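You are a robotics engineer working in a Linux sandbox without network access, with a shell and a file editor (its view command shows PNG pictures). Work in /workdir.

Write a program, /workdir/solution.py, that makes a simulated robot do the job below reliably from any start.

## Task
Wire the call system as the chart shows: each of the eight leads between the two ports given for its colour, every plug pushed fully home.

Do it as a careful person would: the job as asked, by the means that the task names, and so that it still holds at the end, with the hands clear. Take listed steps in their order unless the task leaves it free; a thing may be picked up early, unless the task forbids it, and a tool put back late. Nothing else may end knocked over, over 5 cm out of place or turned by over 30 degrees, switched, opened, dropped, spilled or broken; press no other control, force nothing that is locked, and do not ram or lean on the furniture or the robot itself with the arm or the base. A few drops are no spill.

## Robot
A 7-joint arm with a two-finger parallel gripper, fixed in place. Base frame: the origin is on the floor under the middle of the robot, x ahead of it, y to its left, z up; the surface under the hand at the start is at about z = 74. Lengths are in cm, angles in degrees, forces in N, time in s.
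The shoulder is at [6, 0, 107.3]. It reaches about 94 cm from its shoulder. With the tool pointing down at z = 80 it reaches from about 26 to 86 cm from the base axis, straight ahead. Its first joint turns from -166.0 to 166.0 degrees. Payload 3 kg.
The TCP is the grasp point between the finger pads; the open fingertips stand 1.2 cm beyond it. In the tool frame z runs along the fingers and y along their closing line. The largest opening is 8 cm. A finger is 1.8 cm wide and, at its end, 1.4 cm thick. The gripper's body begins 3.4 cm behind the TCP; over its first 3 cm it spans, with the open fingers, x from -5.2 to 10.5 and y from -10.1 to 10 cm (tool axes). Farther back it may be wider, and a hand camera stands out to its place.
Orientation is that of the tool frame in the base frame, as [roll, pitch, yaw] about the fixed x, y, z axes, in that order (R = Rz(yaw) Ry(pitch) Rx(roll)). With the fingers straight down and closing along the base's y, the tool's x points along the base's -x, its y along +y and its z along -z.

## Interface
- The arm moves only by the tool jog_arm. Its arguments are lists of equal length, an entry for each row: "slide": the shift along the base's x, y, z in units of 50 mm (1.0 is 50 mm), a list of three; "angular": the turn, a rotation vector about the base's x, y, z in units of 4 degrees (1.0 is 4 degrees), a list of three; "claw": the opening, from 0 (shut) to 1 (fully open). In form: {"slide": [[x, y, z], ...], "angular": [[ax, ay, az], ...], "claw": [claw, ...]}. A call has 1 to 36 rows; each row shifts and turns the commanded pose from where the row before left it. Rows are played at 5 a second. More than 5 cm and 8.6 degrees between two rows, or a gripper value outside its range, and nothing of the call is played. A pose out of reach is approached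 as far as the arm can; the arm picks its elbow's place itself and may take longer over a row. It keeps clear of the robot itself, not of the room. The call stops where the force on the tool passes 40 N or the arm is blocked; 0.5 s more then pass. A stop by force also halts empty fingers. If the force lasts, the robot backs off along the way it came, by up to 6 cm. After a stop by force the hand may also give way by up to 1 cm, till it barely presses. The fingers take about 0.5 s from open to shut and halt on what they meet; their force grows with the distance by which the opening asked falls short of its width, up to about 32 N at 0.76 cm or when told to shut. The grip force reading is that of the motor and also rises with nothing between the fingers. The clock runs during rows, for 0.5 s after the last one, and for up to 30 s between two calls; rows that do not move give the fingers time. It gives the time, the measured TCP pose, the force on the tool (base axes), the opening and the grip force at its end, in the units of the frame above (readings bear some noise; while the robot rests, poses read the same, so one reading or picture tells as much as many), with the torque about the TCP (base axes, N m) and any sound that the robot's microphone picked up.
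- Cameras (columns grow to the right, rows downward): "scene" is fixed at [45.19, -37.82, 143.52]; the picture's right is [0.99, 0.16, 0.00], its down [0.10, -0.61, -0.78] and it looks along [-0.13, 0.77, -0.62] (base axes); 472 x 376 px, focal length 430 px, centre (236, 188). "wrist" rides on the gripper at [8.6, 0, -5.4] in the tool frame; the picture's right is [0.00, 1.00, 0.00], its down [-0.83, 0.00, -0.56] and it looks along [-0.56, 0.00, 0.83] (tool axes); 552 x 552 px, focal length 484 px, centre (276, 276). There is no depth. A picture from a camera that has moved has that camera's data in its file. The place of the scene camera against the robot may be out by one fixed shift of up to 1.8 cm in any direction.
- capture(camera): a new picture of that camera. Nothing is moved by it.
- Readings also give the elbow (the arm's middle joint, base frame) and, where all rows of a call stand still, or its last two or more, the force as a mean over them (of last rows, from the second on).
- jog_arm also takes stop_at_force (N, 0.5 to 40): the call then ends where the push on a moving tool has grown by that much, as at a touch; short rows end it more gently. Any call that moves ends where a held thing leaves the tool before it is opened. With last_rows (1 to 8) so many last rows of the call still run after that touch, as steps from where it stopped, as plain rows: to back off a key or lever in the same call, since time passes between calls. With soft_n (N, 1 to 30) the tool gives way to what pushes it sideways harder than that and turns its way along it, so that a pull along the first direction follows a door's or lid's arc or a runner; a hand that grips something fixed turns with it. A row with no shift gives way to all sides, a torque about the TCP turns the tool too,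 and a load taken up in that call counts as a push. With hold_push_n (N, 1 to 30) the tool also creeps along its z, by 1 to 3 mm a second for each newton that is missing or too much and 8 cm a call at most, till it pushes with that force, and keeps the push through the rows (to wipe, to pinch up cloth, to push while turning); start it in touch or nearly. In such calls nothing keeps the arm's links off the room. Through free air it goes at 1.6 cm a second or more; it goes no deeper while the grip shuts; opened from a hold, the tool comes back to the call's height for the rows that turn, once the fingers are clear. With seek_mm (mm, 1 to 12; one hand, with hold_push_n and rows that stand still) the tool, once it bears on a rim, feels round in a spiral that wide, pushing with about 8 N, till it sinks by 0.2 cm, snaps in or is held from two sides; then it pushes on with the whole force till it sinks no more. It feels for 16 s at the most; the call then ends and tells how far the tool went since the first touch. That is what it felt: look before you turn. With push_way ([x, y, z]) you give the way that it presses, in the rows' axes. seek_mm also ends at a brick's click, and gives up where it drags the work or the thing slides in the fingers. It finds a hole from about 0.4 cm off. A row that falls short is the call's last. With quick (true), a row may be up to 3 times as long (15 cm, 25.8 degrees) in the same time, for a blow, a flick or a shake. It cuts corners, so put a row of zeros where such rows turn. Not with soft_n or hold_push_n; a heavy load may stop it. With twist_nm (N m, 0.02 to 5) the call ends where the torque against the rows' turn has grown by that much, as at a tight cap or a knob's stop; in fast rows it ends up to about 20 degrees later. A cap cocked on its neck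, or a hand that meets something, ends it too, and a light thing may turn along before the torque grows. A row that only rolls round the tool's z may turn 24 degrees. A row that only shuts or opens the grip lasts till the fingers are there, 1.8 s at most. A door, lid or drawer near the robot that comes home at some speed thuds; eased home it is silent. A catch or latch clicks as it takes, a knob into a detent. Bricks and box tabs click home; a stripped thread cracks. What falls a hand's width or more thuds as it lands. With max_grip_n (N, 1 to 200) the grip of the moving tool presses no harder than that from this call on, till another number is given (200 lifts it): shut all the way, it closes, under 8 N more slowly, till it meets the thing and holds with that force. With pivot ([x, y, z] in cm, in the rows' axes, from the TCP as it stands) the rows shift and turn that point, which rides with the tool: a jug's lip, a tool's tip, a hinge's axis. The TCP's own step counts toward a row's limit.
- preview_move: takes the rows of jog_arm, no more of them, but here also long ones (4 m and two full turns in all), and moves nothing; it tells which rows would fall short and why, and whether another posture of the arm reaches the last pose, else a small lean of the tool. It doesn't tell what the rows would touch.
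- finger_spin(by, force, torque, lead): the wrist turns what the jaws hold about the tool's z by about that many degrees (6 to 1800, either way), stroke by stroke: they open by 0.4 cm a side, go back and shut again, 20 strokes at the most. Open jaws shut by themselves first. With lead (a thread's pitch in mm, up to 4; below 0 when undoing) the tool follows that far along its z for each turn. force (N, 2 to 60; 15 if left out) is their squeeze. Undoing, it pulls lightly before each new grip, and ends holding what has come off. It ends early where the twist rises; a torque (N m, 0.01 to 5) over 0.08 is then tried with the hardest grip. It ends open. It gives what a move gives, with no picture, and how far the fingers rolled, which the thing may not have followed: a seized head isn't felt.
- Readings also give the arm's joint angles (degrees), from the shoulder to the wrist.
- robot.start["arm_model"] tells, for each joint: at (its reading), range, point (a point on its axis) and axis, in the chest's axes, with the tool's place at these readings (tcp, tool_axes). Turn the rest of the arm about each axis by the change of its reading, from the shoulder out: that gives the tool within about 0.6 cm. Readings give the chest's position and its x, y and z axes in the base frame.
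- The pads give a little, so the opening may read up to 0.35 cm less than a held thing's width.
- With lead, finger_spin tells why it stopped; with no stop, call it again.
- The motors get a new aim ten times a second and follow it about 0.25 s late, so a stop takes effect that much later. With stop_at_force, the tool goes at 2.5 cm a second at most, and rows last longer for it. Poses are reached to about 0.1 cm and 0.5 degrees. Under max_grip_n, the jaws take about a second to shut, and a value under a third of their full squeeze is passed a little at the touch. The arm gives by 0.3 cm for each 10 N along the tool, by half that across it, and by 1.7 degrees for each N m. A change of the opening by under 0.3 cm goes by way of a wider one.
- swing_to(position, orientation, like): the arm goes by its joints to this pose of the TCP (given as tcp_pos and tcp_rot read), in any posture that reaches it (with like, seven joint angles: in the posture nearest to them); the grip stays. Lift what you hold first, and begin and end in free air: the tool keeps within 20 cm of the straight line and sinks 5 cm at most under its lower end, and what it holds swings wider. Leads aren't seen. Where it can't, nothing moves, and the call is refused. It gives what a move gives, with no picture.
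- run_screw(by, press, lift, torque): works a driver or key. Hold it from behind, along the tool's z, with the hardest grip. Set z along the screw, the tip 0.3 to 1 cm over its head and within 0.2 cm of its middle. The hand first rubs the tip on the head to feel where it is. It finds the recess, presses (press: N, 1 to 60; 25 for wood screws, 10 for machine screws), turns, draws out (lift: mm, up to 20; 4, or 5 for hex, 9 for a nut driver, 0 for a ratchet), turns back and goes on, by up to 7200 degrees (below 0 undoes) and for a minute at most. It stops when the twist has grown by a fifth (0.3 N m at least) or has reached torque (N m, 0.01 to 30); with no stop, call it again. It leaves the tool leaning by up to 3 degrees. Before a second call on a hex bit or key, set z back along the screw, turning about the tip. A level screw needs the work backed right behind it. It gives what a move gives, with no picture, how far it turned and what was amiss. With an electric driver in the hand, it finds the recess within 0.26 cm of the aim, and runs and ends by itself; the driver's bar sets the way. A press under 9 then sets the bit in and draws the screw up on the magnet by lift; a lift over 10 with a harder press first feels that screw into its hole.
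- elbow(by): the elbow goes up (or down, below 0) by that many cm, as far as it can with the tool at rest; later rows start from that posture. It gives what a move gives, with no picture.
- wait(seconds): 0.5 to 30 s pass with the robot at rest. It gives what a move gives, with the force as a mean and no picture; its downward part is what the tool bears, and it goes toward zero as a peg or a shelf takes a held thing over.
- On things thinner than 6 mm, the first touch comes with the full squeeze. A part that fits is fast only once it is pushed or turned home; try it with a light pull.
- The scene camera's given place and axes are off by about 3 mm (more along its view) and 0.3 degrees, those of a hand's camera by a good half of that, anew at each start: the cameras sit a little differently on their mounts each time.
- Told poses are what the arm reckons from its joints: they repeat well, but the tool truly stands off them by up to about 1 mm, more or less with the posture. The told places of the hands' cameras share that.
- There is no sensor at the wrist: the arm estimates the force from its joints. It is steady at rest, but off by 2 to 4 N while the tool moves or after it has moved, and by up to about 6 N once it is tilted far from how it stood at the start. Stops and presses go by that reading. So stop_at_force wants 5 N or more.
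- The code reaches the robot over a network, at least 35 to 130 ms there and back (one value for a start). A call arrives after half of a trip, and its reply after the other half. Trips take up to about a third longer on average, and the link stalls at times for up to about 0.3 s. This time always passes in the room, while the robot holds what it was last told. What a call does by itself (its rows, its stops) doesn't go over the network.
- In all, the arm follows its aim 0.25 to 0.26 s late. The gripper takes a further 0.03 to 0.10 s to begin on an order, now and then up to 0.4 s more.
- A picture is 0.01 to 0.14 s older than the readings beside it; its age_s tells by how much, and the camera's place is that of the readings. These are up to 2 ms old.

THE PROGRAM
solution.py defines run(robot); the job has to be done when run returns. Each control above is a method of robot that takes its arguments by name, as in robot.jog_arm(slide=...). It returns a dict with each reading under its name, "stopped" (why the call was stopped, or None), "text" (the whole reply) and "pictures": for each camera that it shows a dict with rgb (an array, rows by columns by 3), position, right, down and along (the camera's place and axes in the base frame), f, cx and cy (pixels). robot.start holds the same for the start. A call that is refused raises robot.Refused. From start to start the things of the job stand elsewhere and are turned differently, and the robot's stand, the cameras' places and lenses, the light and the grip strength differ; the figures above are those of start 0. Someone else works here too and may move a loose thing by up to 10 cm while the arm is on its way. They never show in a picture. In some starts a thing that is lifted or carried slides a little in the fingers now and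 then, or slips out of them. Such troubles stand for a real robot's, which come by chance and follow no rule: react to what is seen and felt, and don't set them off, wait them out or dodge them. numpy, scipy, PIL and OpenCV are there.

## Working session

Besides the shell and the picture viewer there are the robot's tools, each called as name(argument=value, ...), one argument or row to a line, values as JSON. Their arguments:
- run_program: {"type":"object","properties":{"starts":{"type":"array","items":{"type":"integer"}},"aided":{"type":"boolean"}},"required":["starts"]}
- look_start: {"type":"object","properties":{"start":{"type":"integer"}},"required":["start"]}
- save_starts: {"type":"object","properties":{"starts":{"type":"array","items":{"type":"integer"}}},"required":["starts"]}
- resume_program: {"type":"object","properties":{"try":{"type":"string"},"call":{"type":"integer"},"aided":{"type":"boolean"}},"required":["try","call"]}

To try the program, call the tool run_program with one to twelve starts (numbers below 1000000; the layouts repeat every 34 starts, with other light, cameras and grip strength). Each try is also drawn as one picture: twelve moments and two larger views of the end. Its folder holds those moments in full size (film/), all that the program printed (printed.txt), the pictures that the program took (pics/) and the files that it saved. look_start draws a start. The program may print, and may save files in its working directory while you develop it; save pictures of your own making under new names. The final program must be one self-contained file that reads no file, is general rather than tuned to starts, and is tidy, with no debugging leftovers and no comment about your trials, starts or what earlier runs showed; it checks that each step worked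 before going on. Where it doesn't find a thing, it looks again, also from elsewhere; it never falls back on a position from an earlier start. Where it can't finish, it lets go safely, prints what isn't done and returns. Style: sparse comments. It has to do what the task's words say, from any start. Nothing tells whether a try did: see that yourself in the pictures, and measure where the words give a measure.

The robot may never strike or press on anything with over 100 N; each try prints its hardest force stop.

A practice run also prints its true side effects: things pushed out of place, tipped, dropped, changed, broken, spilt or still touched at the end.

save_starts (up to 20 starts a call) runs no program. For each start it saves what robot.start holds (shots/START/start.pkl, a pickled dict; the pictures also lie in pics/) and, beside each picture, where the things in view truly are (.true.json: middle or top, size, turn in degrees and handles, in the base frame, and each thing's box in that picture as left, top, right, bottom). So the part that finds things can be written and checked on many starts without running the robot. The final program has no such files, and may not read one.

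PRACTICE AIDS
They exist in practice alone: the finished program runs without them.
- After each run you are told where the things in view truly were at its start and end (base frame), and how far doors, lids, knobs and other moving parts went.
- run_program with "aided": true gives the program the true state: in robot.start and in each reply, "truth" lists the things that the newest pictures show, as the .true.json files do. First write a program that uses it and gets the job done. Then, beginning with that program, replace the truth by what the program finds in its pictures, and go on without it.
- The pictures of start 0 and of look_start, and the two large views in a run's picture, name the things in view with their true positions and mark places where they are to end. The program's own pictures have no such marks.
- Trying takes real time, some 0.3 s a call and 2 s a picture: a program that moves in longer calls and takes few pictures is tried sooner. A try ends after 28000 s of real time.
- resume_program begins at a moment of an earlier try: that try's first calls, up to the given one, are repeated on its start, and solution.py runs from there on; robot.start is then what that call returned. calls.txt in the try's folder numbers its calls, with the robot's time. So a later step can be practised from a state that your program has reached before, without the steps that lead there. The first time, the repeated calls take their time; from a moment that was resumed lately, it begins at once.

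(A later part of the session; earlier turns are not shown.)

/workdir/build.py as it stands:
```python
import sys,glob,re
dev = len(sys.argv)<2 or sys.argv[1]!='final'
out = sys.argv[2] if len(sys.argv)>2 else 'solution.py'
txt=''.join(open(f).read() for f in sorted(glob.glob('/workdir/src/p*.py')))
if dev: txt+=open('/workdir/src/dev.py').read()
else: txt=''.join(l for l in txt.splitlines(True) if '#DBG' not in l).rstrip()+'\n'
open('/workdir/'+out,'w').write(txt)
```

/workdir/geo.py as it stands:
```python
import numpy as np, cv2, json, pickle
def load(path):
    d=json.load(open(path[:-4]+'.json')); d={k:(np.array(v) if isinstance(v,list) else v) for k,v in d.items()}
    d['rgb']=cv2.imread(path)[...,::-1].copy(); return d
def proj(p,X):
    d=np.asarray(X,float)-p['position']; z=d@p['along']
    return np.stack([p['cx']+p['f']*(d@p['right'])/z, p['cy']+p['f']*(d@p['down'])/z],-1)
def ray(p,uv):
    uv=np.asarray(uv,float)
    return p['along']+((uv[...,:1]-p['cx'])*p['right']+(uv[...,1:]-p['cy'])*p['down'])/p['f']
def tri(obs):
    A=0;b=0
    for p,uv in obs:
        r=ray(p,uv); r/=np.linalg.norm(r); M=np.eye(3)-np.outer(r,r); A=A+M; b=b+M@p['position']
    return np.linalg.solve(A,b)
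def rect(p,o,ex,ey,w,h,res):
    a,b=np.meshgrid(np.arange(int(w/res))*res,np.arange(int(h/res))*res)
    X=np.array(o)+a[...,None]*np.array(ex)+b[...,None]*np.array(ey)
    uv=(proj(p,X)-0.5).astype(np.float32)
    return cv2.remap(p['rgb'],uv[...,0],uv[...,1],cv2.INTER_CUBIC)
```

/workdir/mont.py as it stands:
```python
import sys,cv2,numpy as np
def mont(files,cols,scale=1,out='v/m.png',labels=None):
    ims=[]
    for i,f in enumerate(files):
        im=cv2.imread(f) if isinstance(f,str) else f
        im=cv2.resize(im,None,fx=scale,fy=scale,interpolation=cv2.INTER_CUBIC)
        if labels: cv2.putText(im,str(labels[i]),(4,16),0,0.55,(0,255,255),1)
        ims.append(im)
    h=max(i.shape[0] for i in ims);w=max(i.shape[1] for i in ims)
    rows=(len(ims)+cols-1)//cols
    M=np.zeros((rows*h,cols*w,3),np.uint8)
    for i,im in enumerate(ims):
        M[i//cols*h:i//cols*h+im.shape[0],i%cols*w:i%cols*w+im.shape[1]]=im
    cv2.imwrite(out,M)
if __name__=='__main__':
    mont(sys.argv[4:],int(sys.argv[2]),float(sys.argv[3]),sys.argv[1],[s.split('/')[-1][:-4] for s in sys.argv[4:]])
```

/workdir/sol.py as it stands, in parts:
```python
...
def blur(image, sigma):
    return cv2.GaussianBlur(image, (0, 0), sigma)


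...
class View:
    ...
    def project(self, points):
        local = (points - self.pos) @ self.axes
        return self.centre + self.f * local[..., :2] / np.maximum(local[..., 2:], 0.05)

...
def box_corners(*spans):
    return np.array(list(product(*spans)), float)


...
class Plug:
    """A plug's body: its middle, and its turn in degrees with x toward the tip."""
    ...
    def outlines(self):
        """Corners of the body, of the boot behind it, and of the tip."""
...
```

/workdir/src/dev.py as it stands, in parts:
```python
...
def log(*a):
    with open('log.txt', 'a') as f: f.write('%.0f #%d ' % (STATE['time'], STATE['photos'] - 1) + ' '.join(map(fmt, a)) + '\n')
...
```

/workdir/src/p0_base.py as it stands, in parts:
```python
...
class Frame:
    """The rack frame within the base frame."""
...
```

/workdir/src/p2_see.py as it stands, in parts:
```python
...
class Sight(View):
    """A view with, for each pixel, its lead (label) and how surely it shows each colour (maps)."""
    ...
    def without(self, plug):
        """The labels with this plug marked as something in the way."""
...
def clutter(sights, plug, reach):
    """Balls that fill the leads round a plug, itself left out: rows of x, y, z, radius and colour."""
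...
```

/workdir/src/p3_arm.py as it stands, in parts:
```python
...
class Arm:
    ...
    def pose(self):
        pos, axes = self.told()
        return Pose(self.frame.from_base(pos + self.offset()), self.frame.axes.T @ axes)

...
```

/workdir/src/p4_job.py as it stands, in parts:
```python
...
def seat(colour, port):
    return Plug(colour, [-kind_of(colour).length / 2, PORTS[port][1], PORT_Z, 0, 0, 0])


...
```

```bash
cd /workdir; cut -c1-210 runs/013_start1/log.txt; cat > lr.py <<'E'
import glob,pickle,sys,numpy as np,cv2
from geo import load
from mont import mont
class Run:
    def __init__(s,d):
        s.d=d if d.startswith('runs') else glob.glob('runs/'+d)[0]
        s.fs=sorted(glob.glob(s.d+'/pics/*wrist.png'),key=lambda f:int(f.split('/')[-1].split('_')[0]))[1:]
        s.ev=pickle.load(open(s.d+'/events.pkl','rb'))
    def pic(s,i): return load(s.fs[i])
    def img(s,i,g=1.4): return (cv2.imread(s.fs[i])*g).clip(0,255).astype(np.uint8)
    def sight(s,i):
        import sol
        o,yaw,m,tb=[e for e in s.ev if e[0]=='rig'][-1][2]
        return sol.Sight(s.pic(i),sol.Frame(o[0],o[1],yaw,o[2]),m,tb)
if __name__=='__main__':
    ims=[];lab=[]
    for a in sys.argv[3:]:
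        d,idx=a.split(':'); r=Run(d)
        for i in idx.split(','): ims.append(r.img(int(i))); lab.append(r.d.split('start')[1]+'#'+i)
    mont(ims,int(sys.argv[1]),float(sys.argv[2]),'v/a.png',lab)
E
python3 lr.py 3 1.1 013_start1:-3,-2,-1
```

```text
13 #3 rack 3.27
38 #13 calibrated [59.00 10.64 73.96] 0.02 [-0.10 0.04 0.24 -0.08 -0.10 0.08] 0.39 True [0.01 0.12 -0.03]
44 #14 find yellow 1 (([-22.19 -30.51 0.63 29.36 -1.33 -3.83] 0.87) ([-20.03 -34.32 0.63 29.29 -1.30 0.04] 0.86))
50 #17 inspect yellow [-22.24 -30.50 0.58 29.72 1.41 0.05] 0.85 
50 #17 grip 0.35 rel [-0.05 -0.02 0.97] skew 12.00 gap 2.56 lean 6 balls 4389
58 #17 take True 1.54 [-0.05 -0.06 -0.05]
63 #18 held [0.03 0.00 -0.93 0.00 -6.00 0.00] 1.54
69 #18 insert hub NET 2 True [0.08 0.00 -0.05] (0.63 0.01 0.04) stopped in row 4: it sank and bears again, or is held from two sides; the commanded pose is now the measured one
74 #19 find yellow 1 (([-19.06 -34.02 0.63 -71.74 -1.79 0.91] 0.86))
79 #22 inspect yellow [-19.03 -34.03 0.47 -71.62 -0.97 0.88] 0.87 
79 #22 grip 0.00 rel [-0.45 0.01 0.97] skew 0.00 gap 2.58 lean 6 balls 117
88 #22 take True 1.54 [-0.03 0.01 0.00]
93 #23 held [0.37 0.00 -1.01 0.00 -6.00 0.00] 1.54
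100 #23 insert power NET True [-0.05 0.05 -0.08] (0.63 -0.04 0.06) stopped in row 4: it sank and bears again, or is held from two sides; the commanded pose is now the measured one
104 #24 find orange 1 (([-4.17 -23.88 0.62 -33.98 2.38 0.03] 0.82) ([-6.59 -27.54 0.62 -32.11 2.80 -0.08] 0.82))
110 #27 inspect orange [-6.60 -27.57 0.58 -31.93 1.74 -0.51] 0.80 
110 #27 grip 0.73 rel [-1.14 -0.18 1.16] skew 24.00 gap 3.02 lean 20 balls 2662
117 #27 take True 1.09 [0.05 -0.01 0.08]
121 #28 held [0.57 0.00 -1.52 0.00 -20.00 0.00] 1.09
126 #28 insert power OUT 2 True [0.39 0.02 0.06] (0.72 -0.01 -0.01) stopped in row 4: it sank and bears again, or is held from two sides; the commanded pose is now the measured one
131 #29 find orange 1 (([-3.82 -23.97 0.63 -173.59 -2.88 -0.87] 0.69))
136 #32 inspect orange [-3.59 -23.96 0.59 6.21 1.69 2.69] 0.81 
136 #32 grip 0.16 rel [-1.00 0.05 1.10] skew 0.00 gap 2.11 lean 13 balls 198
143 #32 take True 1.09 [-0.03 -0.04 0.00]
146 #33 held [0.76 0.00 -1.30 0.00 -13.00 0.00] 1.09
152 #33 insert hub POWER True [-0.04 0.05 -0.01] (0.67 0.01 0.01) stopped in row 4: it sank and bears again, or is held from two sides; the commanded pose is now the measured one
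156 #34 find blue 1 (([-11.15 -10.44 0.51 -11.79 2.31 5.99] 0.85) ([-12.08 -14.76 0.51 -12.10 3.54 0.57] 0.86))
162 #37 inspect blue [-11.17 -10.50 0.53 -12.16 0.65 -3.31] 0.83 
162 #37 grip 0.00 rel [-0.45 -0.06 0.97] skew 0.00 gap 2.58 lean 6 balls 4906
168 #37 take True 1.54 [0.01 0.00 0.05]
172 #38 held [0.34 0.00 -1.06 0.00 -6.00 0.00] 1.54
179 #38 insert computer NET True [-0.04 0.00 -0.09] (0.62 0.01 0.06) stopped in row 4: it sank and bears again, or is held from two sides; the commanded pose is now the measured one
183 #39 find blue 1 (([-11.71 -14.85 0.53 -37.59 1.95 8.74] 0.84))
189 #42 inspect blue [-11.72 -14.88 0.52 -37.55 0.42 5.05] 0.84 
189 #42 grip 0.00 rel [-0.45 0.09 0.96] skew 0.00 gap 2.58 lean 6 balls 336
196 #42 take True 1.50 [0.04 0.06 0.22]
200 #43 held [0.34 0.00 -1.23 0.00 -6.00 0.00] 1.54
207 #43 insert hub NET 1 True [0.08 0.04 -0.00] (1.09 0.02 0.17) stopped in row 4: it sank and bears again, or is held from two sides; the commanded pose is now the measured one
211 #44 find red 1 (([-9.99 -0.52 0.59 -3.02 1.50 4.16] 0.85) ([-10.20 -4.91 0.58 -3.58 -0.90 -0.75] 0.93))
217 #47 inspect red [-10.19 -4.91 0.57 -2.80 0.03 4.38] 0.84 (truth ([-10.20 -5.03 0.64] -3.02 90))
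217 #47 grip 0.72 rel [-0.06 0.08 1.01] skew 0.00 gap 1.67 lean 6 balls 1855
224 #47 take True 1.09 [0.03 -0.05 0.11]
229 #48 held [-0.10 0.00 -1.12 0.00 -6.00 0.00] 1.09 true in hand [0.00 -0.11 -1.00] (0.98 92)
235 #48 insert power OUT 1 True [-0.01 0.02 0.05] (0.67 -0.01 0.03) stopped in row 4: it sank and bears again, or is held from two sides; the commanded pose is now the measured one
240 #49 find red 1 (([-7.15 -0.63 0.58 65.14 0.68 6.31] 0.85))
246 #52 inspect red [-7.16 -0.65 0.52 64.62 -0.62 -2.09] 0.87 (truth ([-7.10 -0.83 0.64] 64.98 90))
246 #52 grip 1.25 rel [-0.04 0.03 1.01] skew -36.00 gap 3.68 lean 6 balls 1914
249 #53 find green 1 (([-5.05 7.94 0.55 -16.33 -0.20 8.67] 0.82) ([-6.65 4.01 0.57 -19.77 0.68 5.54] 0.82))
254 #56 inspect green [-5.06 7.91 0.53 -16.49 0.70 -4.15] 0.82 (truth ([-4.80 7.76 0.64] -17.02 90))
254 #56 grip 0.07 rel [-0.45 -0.10 1.01] skew 12.00 gap 2.52 lean 6 balls 1665
261 #56 take True 1.09 [0.01 0.05 -0.05]
265 #57 held [0.34 0.00 -1.01 0.00 -6.00 0.00] 1.09 true in hand [0.77 -0.07 -0.94] (-0.02 92)
274 #57 insert sound LINE True [0.01 0.04 0.09] (0.65 0.00 0.03) stopped in row 4: it sank and bears again, or is held from two sides; the commanded pose is now the measured one
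278 #58 find green 1 (([-4.17 3.36 0.53 -35.09 -0.53 13.31] 0.80))
284 #61 inspect green [-4.25 3.34 0.62 -36.02 1.88 1.24] 0.81 (truth ([-4.00 3.06 0.64] -35.02 90))
284 #61 grip 0.45 rel [-0.98 -0.08 1.10] skew 24.00 gap 3.02 lean 13 balls 1913
291 #61 take True 0.96 [0.07 0.05 0.41]
292 #61   !move [-5.39 4.01 3.17] None (-1.40 1.20 -0.90) stopped in row 3: the held thing left the tool; the commanded pose is now the measured one
292 #62 held [0.52 0.00 -1.66 0.00 -13.00 0.00] 0.00 true in hand [1.56 -0.20 -2.95] (-34.02 90)
292 #62 lost
320 #70 find purple 8 (([-13.04 16.38 1.15 129.85 16.84 0.25] 0.52))
329 #73 not seen close
332 #74 find pink 1 (([-11.34 27.81 0.69 30.06 3.75 6.30] 0.81) ([-8.03 25.48 0.69 29.94 4.66 3.37] 0.80))
338 #77 inspect pink [-11.34 27.78 0.60 30.15 2.38 5.16] 0.79 (truth ([-11.09 27.77 0.64] 29.98 90))
338 #77 grip 0.33 rel [-1.16 0.19 1.15] skew -12.00 gap 2.52 lean 20 balls 7162
345 #77 take True 1.06 [0.00 -0.08 -0.09]
349 #78 held [0.74 0.00 -1.41 0.00 -20.00 0.00] 1.06 true in hand [1.26 -0.09 -1.52] (-1.02 90)
356 #78 insert sender SOUND True [0.15 -0.02 0.01] (0.65 -0.03 -0.02) stopped in row 4: it sank and bears again, or is held from two sides; the commanded pose is now the measured one
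360 #79 find pink 1 (([-5.30 24.95 0.69 14.94 6.10 6.13] 0.81))
366 #82 inspect pink [-5.24 24.91 0.62 14.12 1.83 3.21] 0.80 (truth ([-4.99 24.86 0.64] 13.98 90))
366 #82 grip 0.44 rel [-0.45 0.08 1.01] skew -12.00 gap 2.52 lean 6 balls 183
373 #82 take True 0.00 [0.38 -0.23 0.88]
380 #83 find white 1 (([-4.60 36.81 0.57 -25.73 4.83 12.75] 0.75) ([-6.64 32.84 0.59 -25.99 4.76 5.38] 0.78))
385 #86 inspect white [-6.87 32.88 0.50 -25.00 -2.36 0.31] 0.78 (truth ([-6.99 32.87 0.64] -26.02 90))
385 #86 grip 0.11 rel [-0.45 0.01 0.97] skew 0.00 gap 2.60 lean 6 balls 2728
392 #86 take True 1.54 [-0.07 0.02 -0.01]
398 #87 held [0.42 0.00 -1.01 0.00 -6.00 0.00] 1.54 true in hand [0.30 -0.06 -0.96] (-1.02 90)
404 #87 insert computer USB True [-0.18 0.00 -0.10] (0.69 0.02 0.06) stopped in row 4: it sank and bears again, or is held from two sides; the commanded pose is now the measured one
409 #88 find white 1 (([-7.51 35.36 0.52 26.71 0.46 -15.23] 0.79))
414 #91 inspect white [-7.83 35.32 0.85 -156.05 16.70 116.71] 0.70 (truth ([-7.69 35.27 0.64] 27.98 89))
414 #91 grip none
419 #92 find red 1 (([-6.86 -0.65 0.57 67.52 0.19 6.50] 0.90))
425 #95 inspect red [-6.89 -0.65 0.57 67.32 -0.74 -1.55] 0.87 (truth ([-6.80 -0.83 0.64] 67.98 90))
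425 #95 grip 1.28 rel [-0.15 0.12 1.10] skew -36.00 gap 3.68 lean 13 balls 227
428 #96 find green 1 (([-8.98 7.88 0.55 -57.26 -0.76 -11.07] 0.82))
433 #99 inspect green [-8.95 7.87 0.53 -57.87 -0.18 6.10] 0.82 (truth ([-8.80 7.57 0.64] -58.02 90))
433 #99 grip 0.07 rel [-0.45 0.09 1.01] skew 12.00 gap 2.52 lean 6 balls 351
441 #99 take True 1.09 [-0.02 0.01 0.02]
445 #100 held [0.36 0.00 -1.08 0.00 -6.00 0.00] 1.09 true in hand [0.86 -0.11 -0.99] (-0.02 89)
450 #100 insert computer SOUND False [0.43 -0.01 0.08] (0.70 0.00 0.00) stopped in row 4: it sank and bears again, or is held from two sides; the commanded pose is now the measured one
451 #101 held [0.36 0.00 -1.08 0.00 -6.00 0.00] 1.09 true in hand [0.84 -0.13 -1.00] (0.98 89)
458 #101   !move [-17.14 16.46 22.99] thud (0.50 1.10 -1.30) None
484 #109 find purple 8 ()
490 #110 find pink 1 (([-4.79 22.75 0.69 32.29 5.03 -0.11] 0.81))
496 #113 inspect pink [-4.77 22.71 0.66 30.92 2.63 1.36] 0.78 (truth ([-4.49 22.66 0.64] 29.98 90))
496 #113 grip 2.06 rel [-1.05 0.10 1.33] skew -12.00 gap 3.12 lean 13 balls 264
500 #114 find white 1 (([-19.41 29.73 0.58 82.40 0.41 -6.81] 0.88))
505 #117 inspect white [-19.42 29.82 1.10 84.12 2.14 39.49] 0.81 (truth ([-19.39 29.57 0.94] 80.98 89))
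505 #117 grip 0.00 rel [-0.46 0.64 0.77] skew 0.00 gap 2.60 lean 6 balls 411
514 #117 take True 1.54 [0.02 0.02 0.06]
520 #118 held [0.32 0.00 -1.10 0.00 -6.00 0.00] 1.54 true in hand [0.24 -0.17 -1.45] (0.98 87)
531 #118 insert sound USB True [-0.16 0.02 -0.58] (0.94 -0.04 0.61) stopped in row 4: it sank and bears again, or is held from two sides; the commanded pose is now the measured one
```

View /workdir/v/a.png

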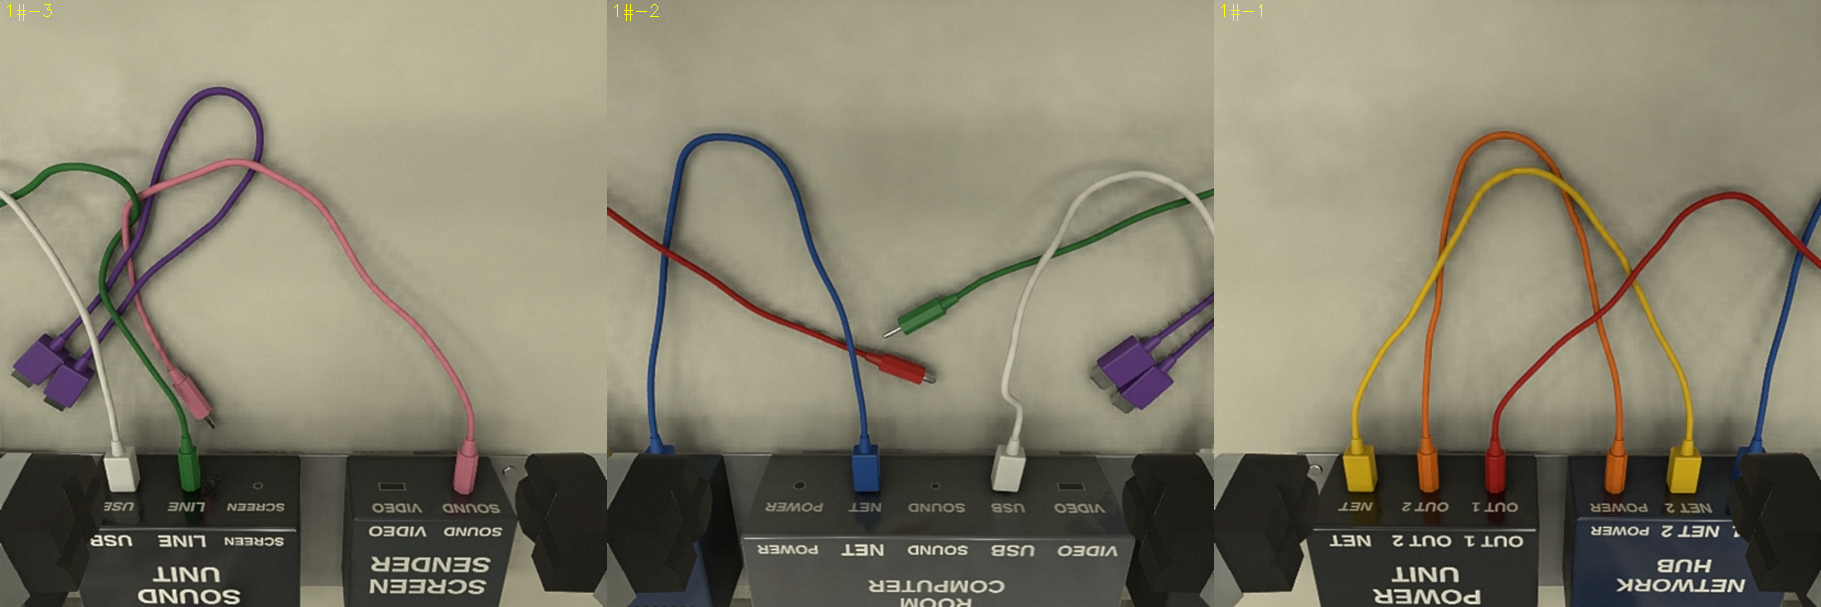

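```bash
cd /workdir; python3 build.py dev sol.py; cat > vg.py <<'E'
import sys; from sol import *; from lr import *
PAL=[(255,255,255),(180,130,255),(200,0,150),(0,200,0),(0,0,255),(255,100,0),(0,140,255),(0,255,255)]
def panel(r,i,reach=6):
    e=[e for e in r.ev if e[0]=='inspect' and e[1]==i][0]; colour,pose,q,seated=e[2]
    S=[r.sight(k) for k in (i-2,i-1,i)]
    for s in S:
        for port,c in seated: s.label=s.without(seat(c,port))
    plug=Plug(colour,pose); B=clutter(S,plug,reach); k=552/(2*reach)
    top=np.zeros((552,552,3),np.uint8); px=lambda p:(int(276+(p[1]-pose[1])*k),int(276+(p[0]-pose[0])*k))
    for b in B[np.argsort(B[:,2])]: cv2.circle(top,px(b),max(1,int(b[3]*k*0.5)),[int(c*(0.3+0.7*min(b[2]/3,1))) for c in PAL[int(b[4])]],-1)
    im=r.img(i)
    for part in plug.outlines()[:2]:
        cv2.polylines(top,[cv2.convexHull(np.array([px(p) for p in part]))],True,(255,255,0))
        cv2.polylines(im,[cv2.convexHull(S[2].project(part).round().astype(np.int32))],True,(255,255,0))
    for g in [e for e in r.ev if e[0]=='grip' and e[1]==i]:
        cost,pos,axes,gap=g[2]
        for s in (1,-1):
            c=pos+box_corners((-.9,.9),(s*gap/2,s*(gap/2+1.4)),(-1.2,))@axes.T
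            cv2.polylines(top,[cv2.convexHull(np.array([px(p) for p in c]))],True,(255,255,255))
            cv2.polylines(im,[cv2.convexHull(S[2].project(c).round().astype(np.int32))],True,(255,255,255))
    return [im,top]
if __name__=='__main__':
    ims=[];lab=[]
    for a in sys.argv[3:]:
        d,idx=a.split(':'); r=Run(d)
        for i in idx.split(','): ims+=panel(r,int(i)); lab+=[r.d.split('start')[1]+'#'+i,'']
    mont(ims,int(sys.argv[1]),float(sys.argv[2]),'v/a.png',lab)
E
python3 vg.py 4 0.8 013_start1:47,52,61,82,77,91; cp v/a.png v/b.png; python3 lr.py 6 0.58 013_start1:53,57,58,63,74,78,79,83,87,88,96,100,101,102,110,114,117,118
```

```text
(no output)
```

View /workdir/v/b.png

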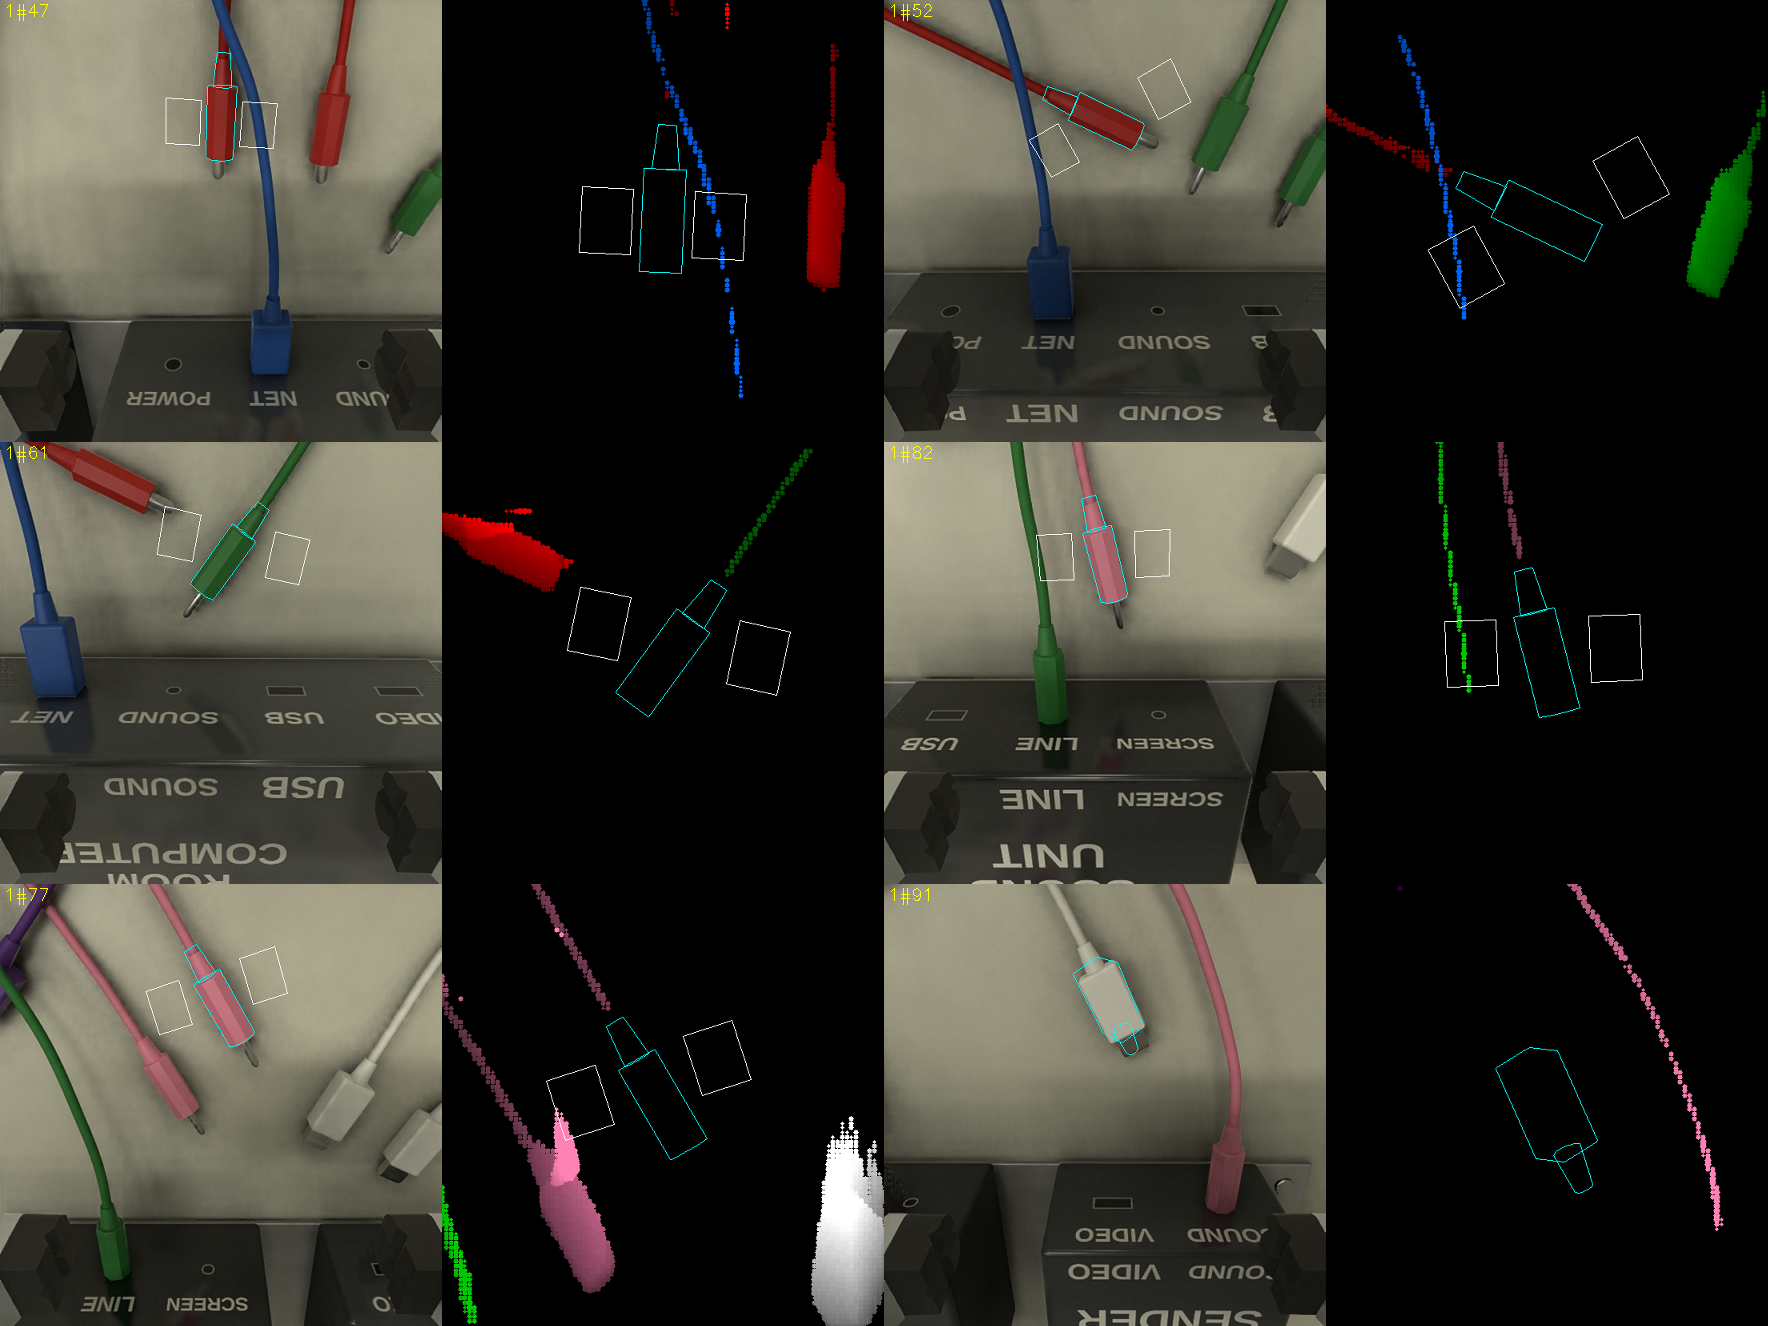

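View /workdir/v/a.png

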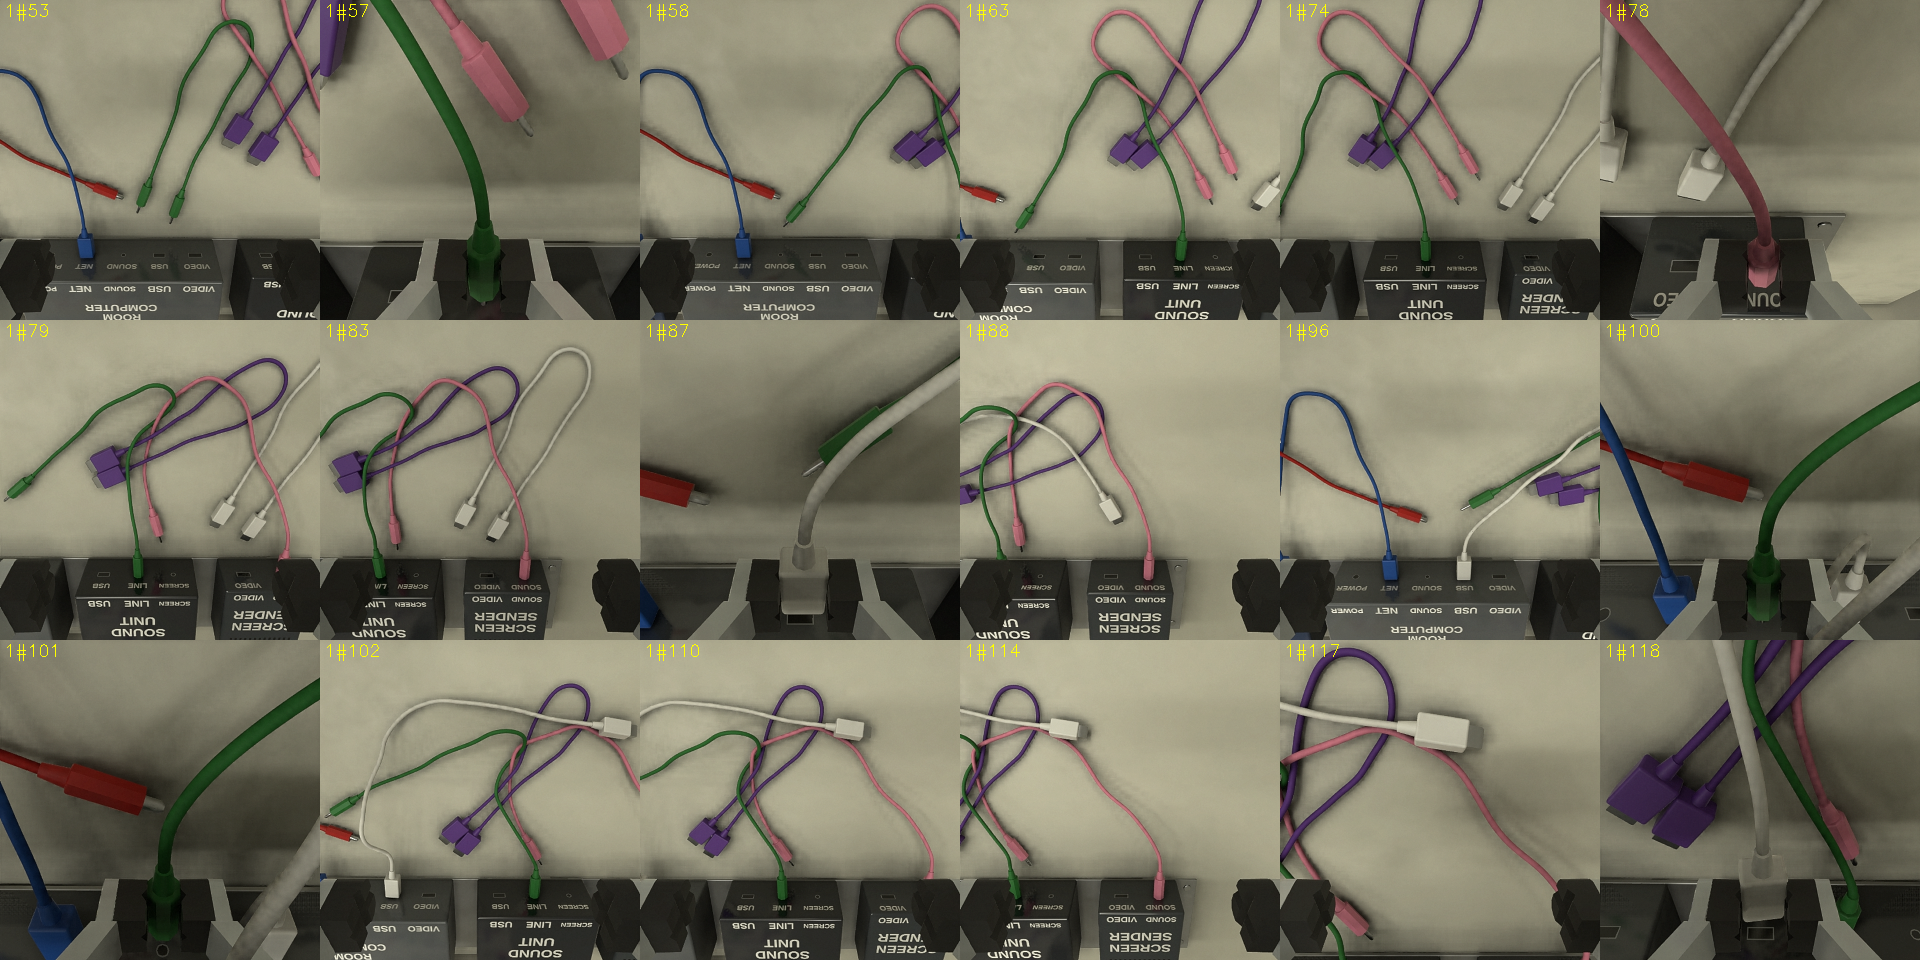

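```bash
cd /workdir; python3 - <<'E'
from lr import *
r=Run('013_start1'); print([r.fs[i] for i in (99,100,101,102)])
mont([r.img(i,1.8) for i in (97,99,100,101)],4,0.85,'v/a.png')
E
sed -n '290,312p' runs/013_start1/calls.txt | tr '\n' ';'
```

```text
['runs/013_start1/pics/332_wrist.png', 'runs/013_start1/pics/339_wrist.png', 'runs/013_start1/pics/343_wrist.png', 'runs/013_start1/pics/348_wrist.png']
290 431.7 s jog_arm;291 431.7 s capture;292 433.3 s jog_arm;293 433.3 s capture;294 437.0 s jog_arm;295 438.0 s jog_arm;296 439.7 s jog_arm;297 440.9 s jog_arm;298 444.9 s jog_arm;299 444.9 s capture;300 446.5 s jog_arm;301 450.0 s jog_arm;302 451.0 s jog_arm;303 451.2 s capture;304 453.6 s jog_arm;305 455.2 s jog_arm;306 456.4 s jog_arm;307 458.5 s jog_arm;308 458.6 s capture;309 460.8 s jog_arm;310 460.8 s capture;311 463.8 s jog_arm;312 463.9 s capture;
```

View /workdir/v/a.png

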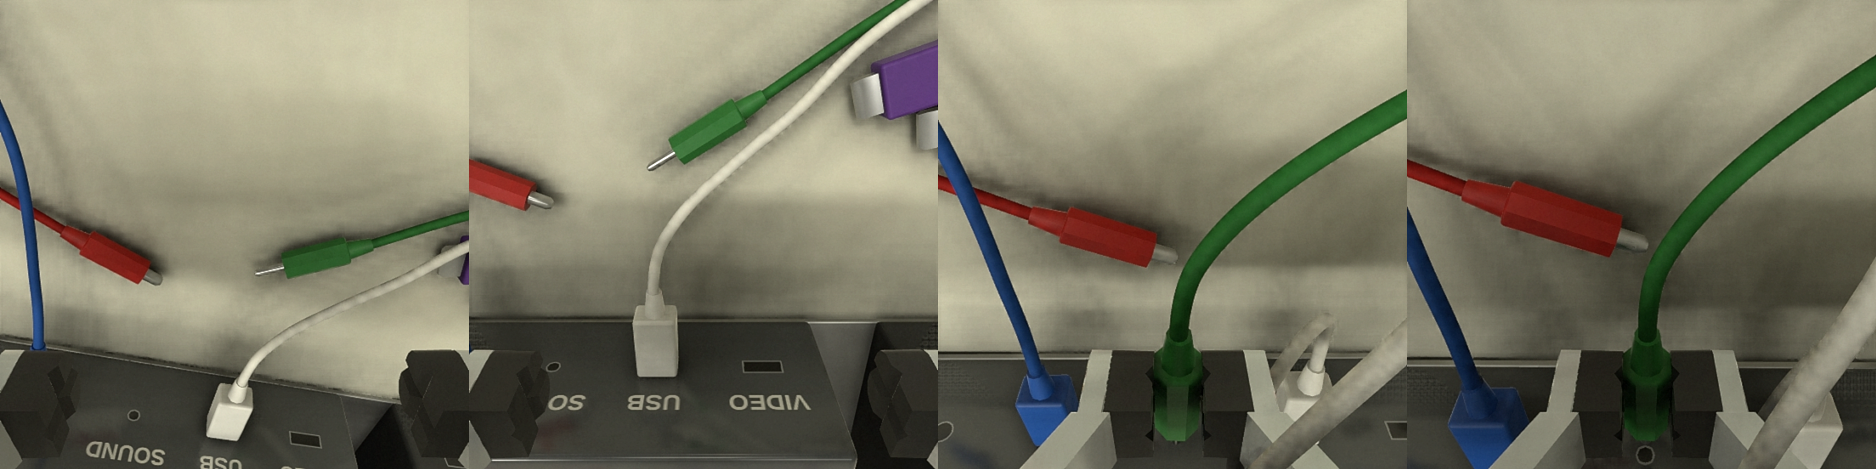

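```bash
cd /workdir; cat > t9.py <<'E'
from sol import *; from lr import *
r=Run('013_start1'); ims=[]
g=lambda x: cv2.cvtColor(x.clip(0,255).astype(np.uint8),cv2.COLOR_GRAY2BGR)
for i in (89,90,91,97,98,99):
    s=r.sight(i); tb=[e for e in r.ev if e[0]=='rig'][-1][2][3]
    J=np.log(blur((s.rgb/tb).astype(np.float32),1.2)+2); b=J[...,2]-(J[...,0]+J[...,1])/2
    ims+=[g(100+b*1500),g(s.light*200-80),g(s.maps['white']*255)]
mont(ims,6,0.58,'v/a.png')
E
python3 t9.py
```

```text
(no output)
```

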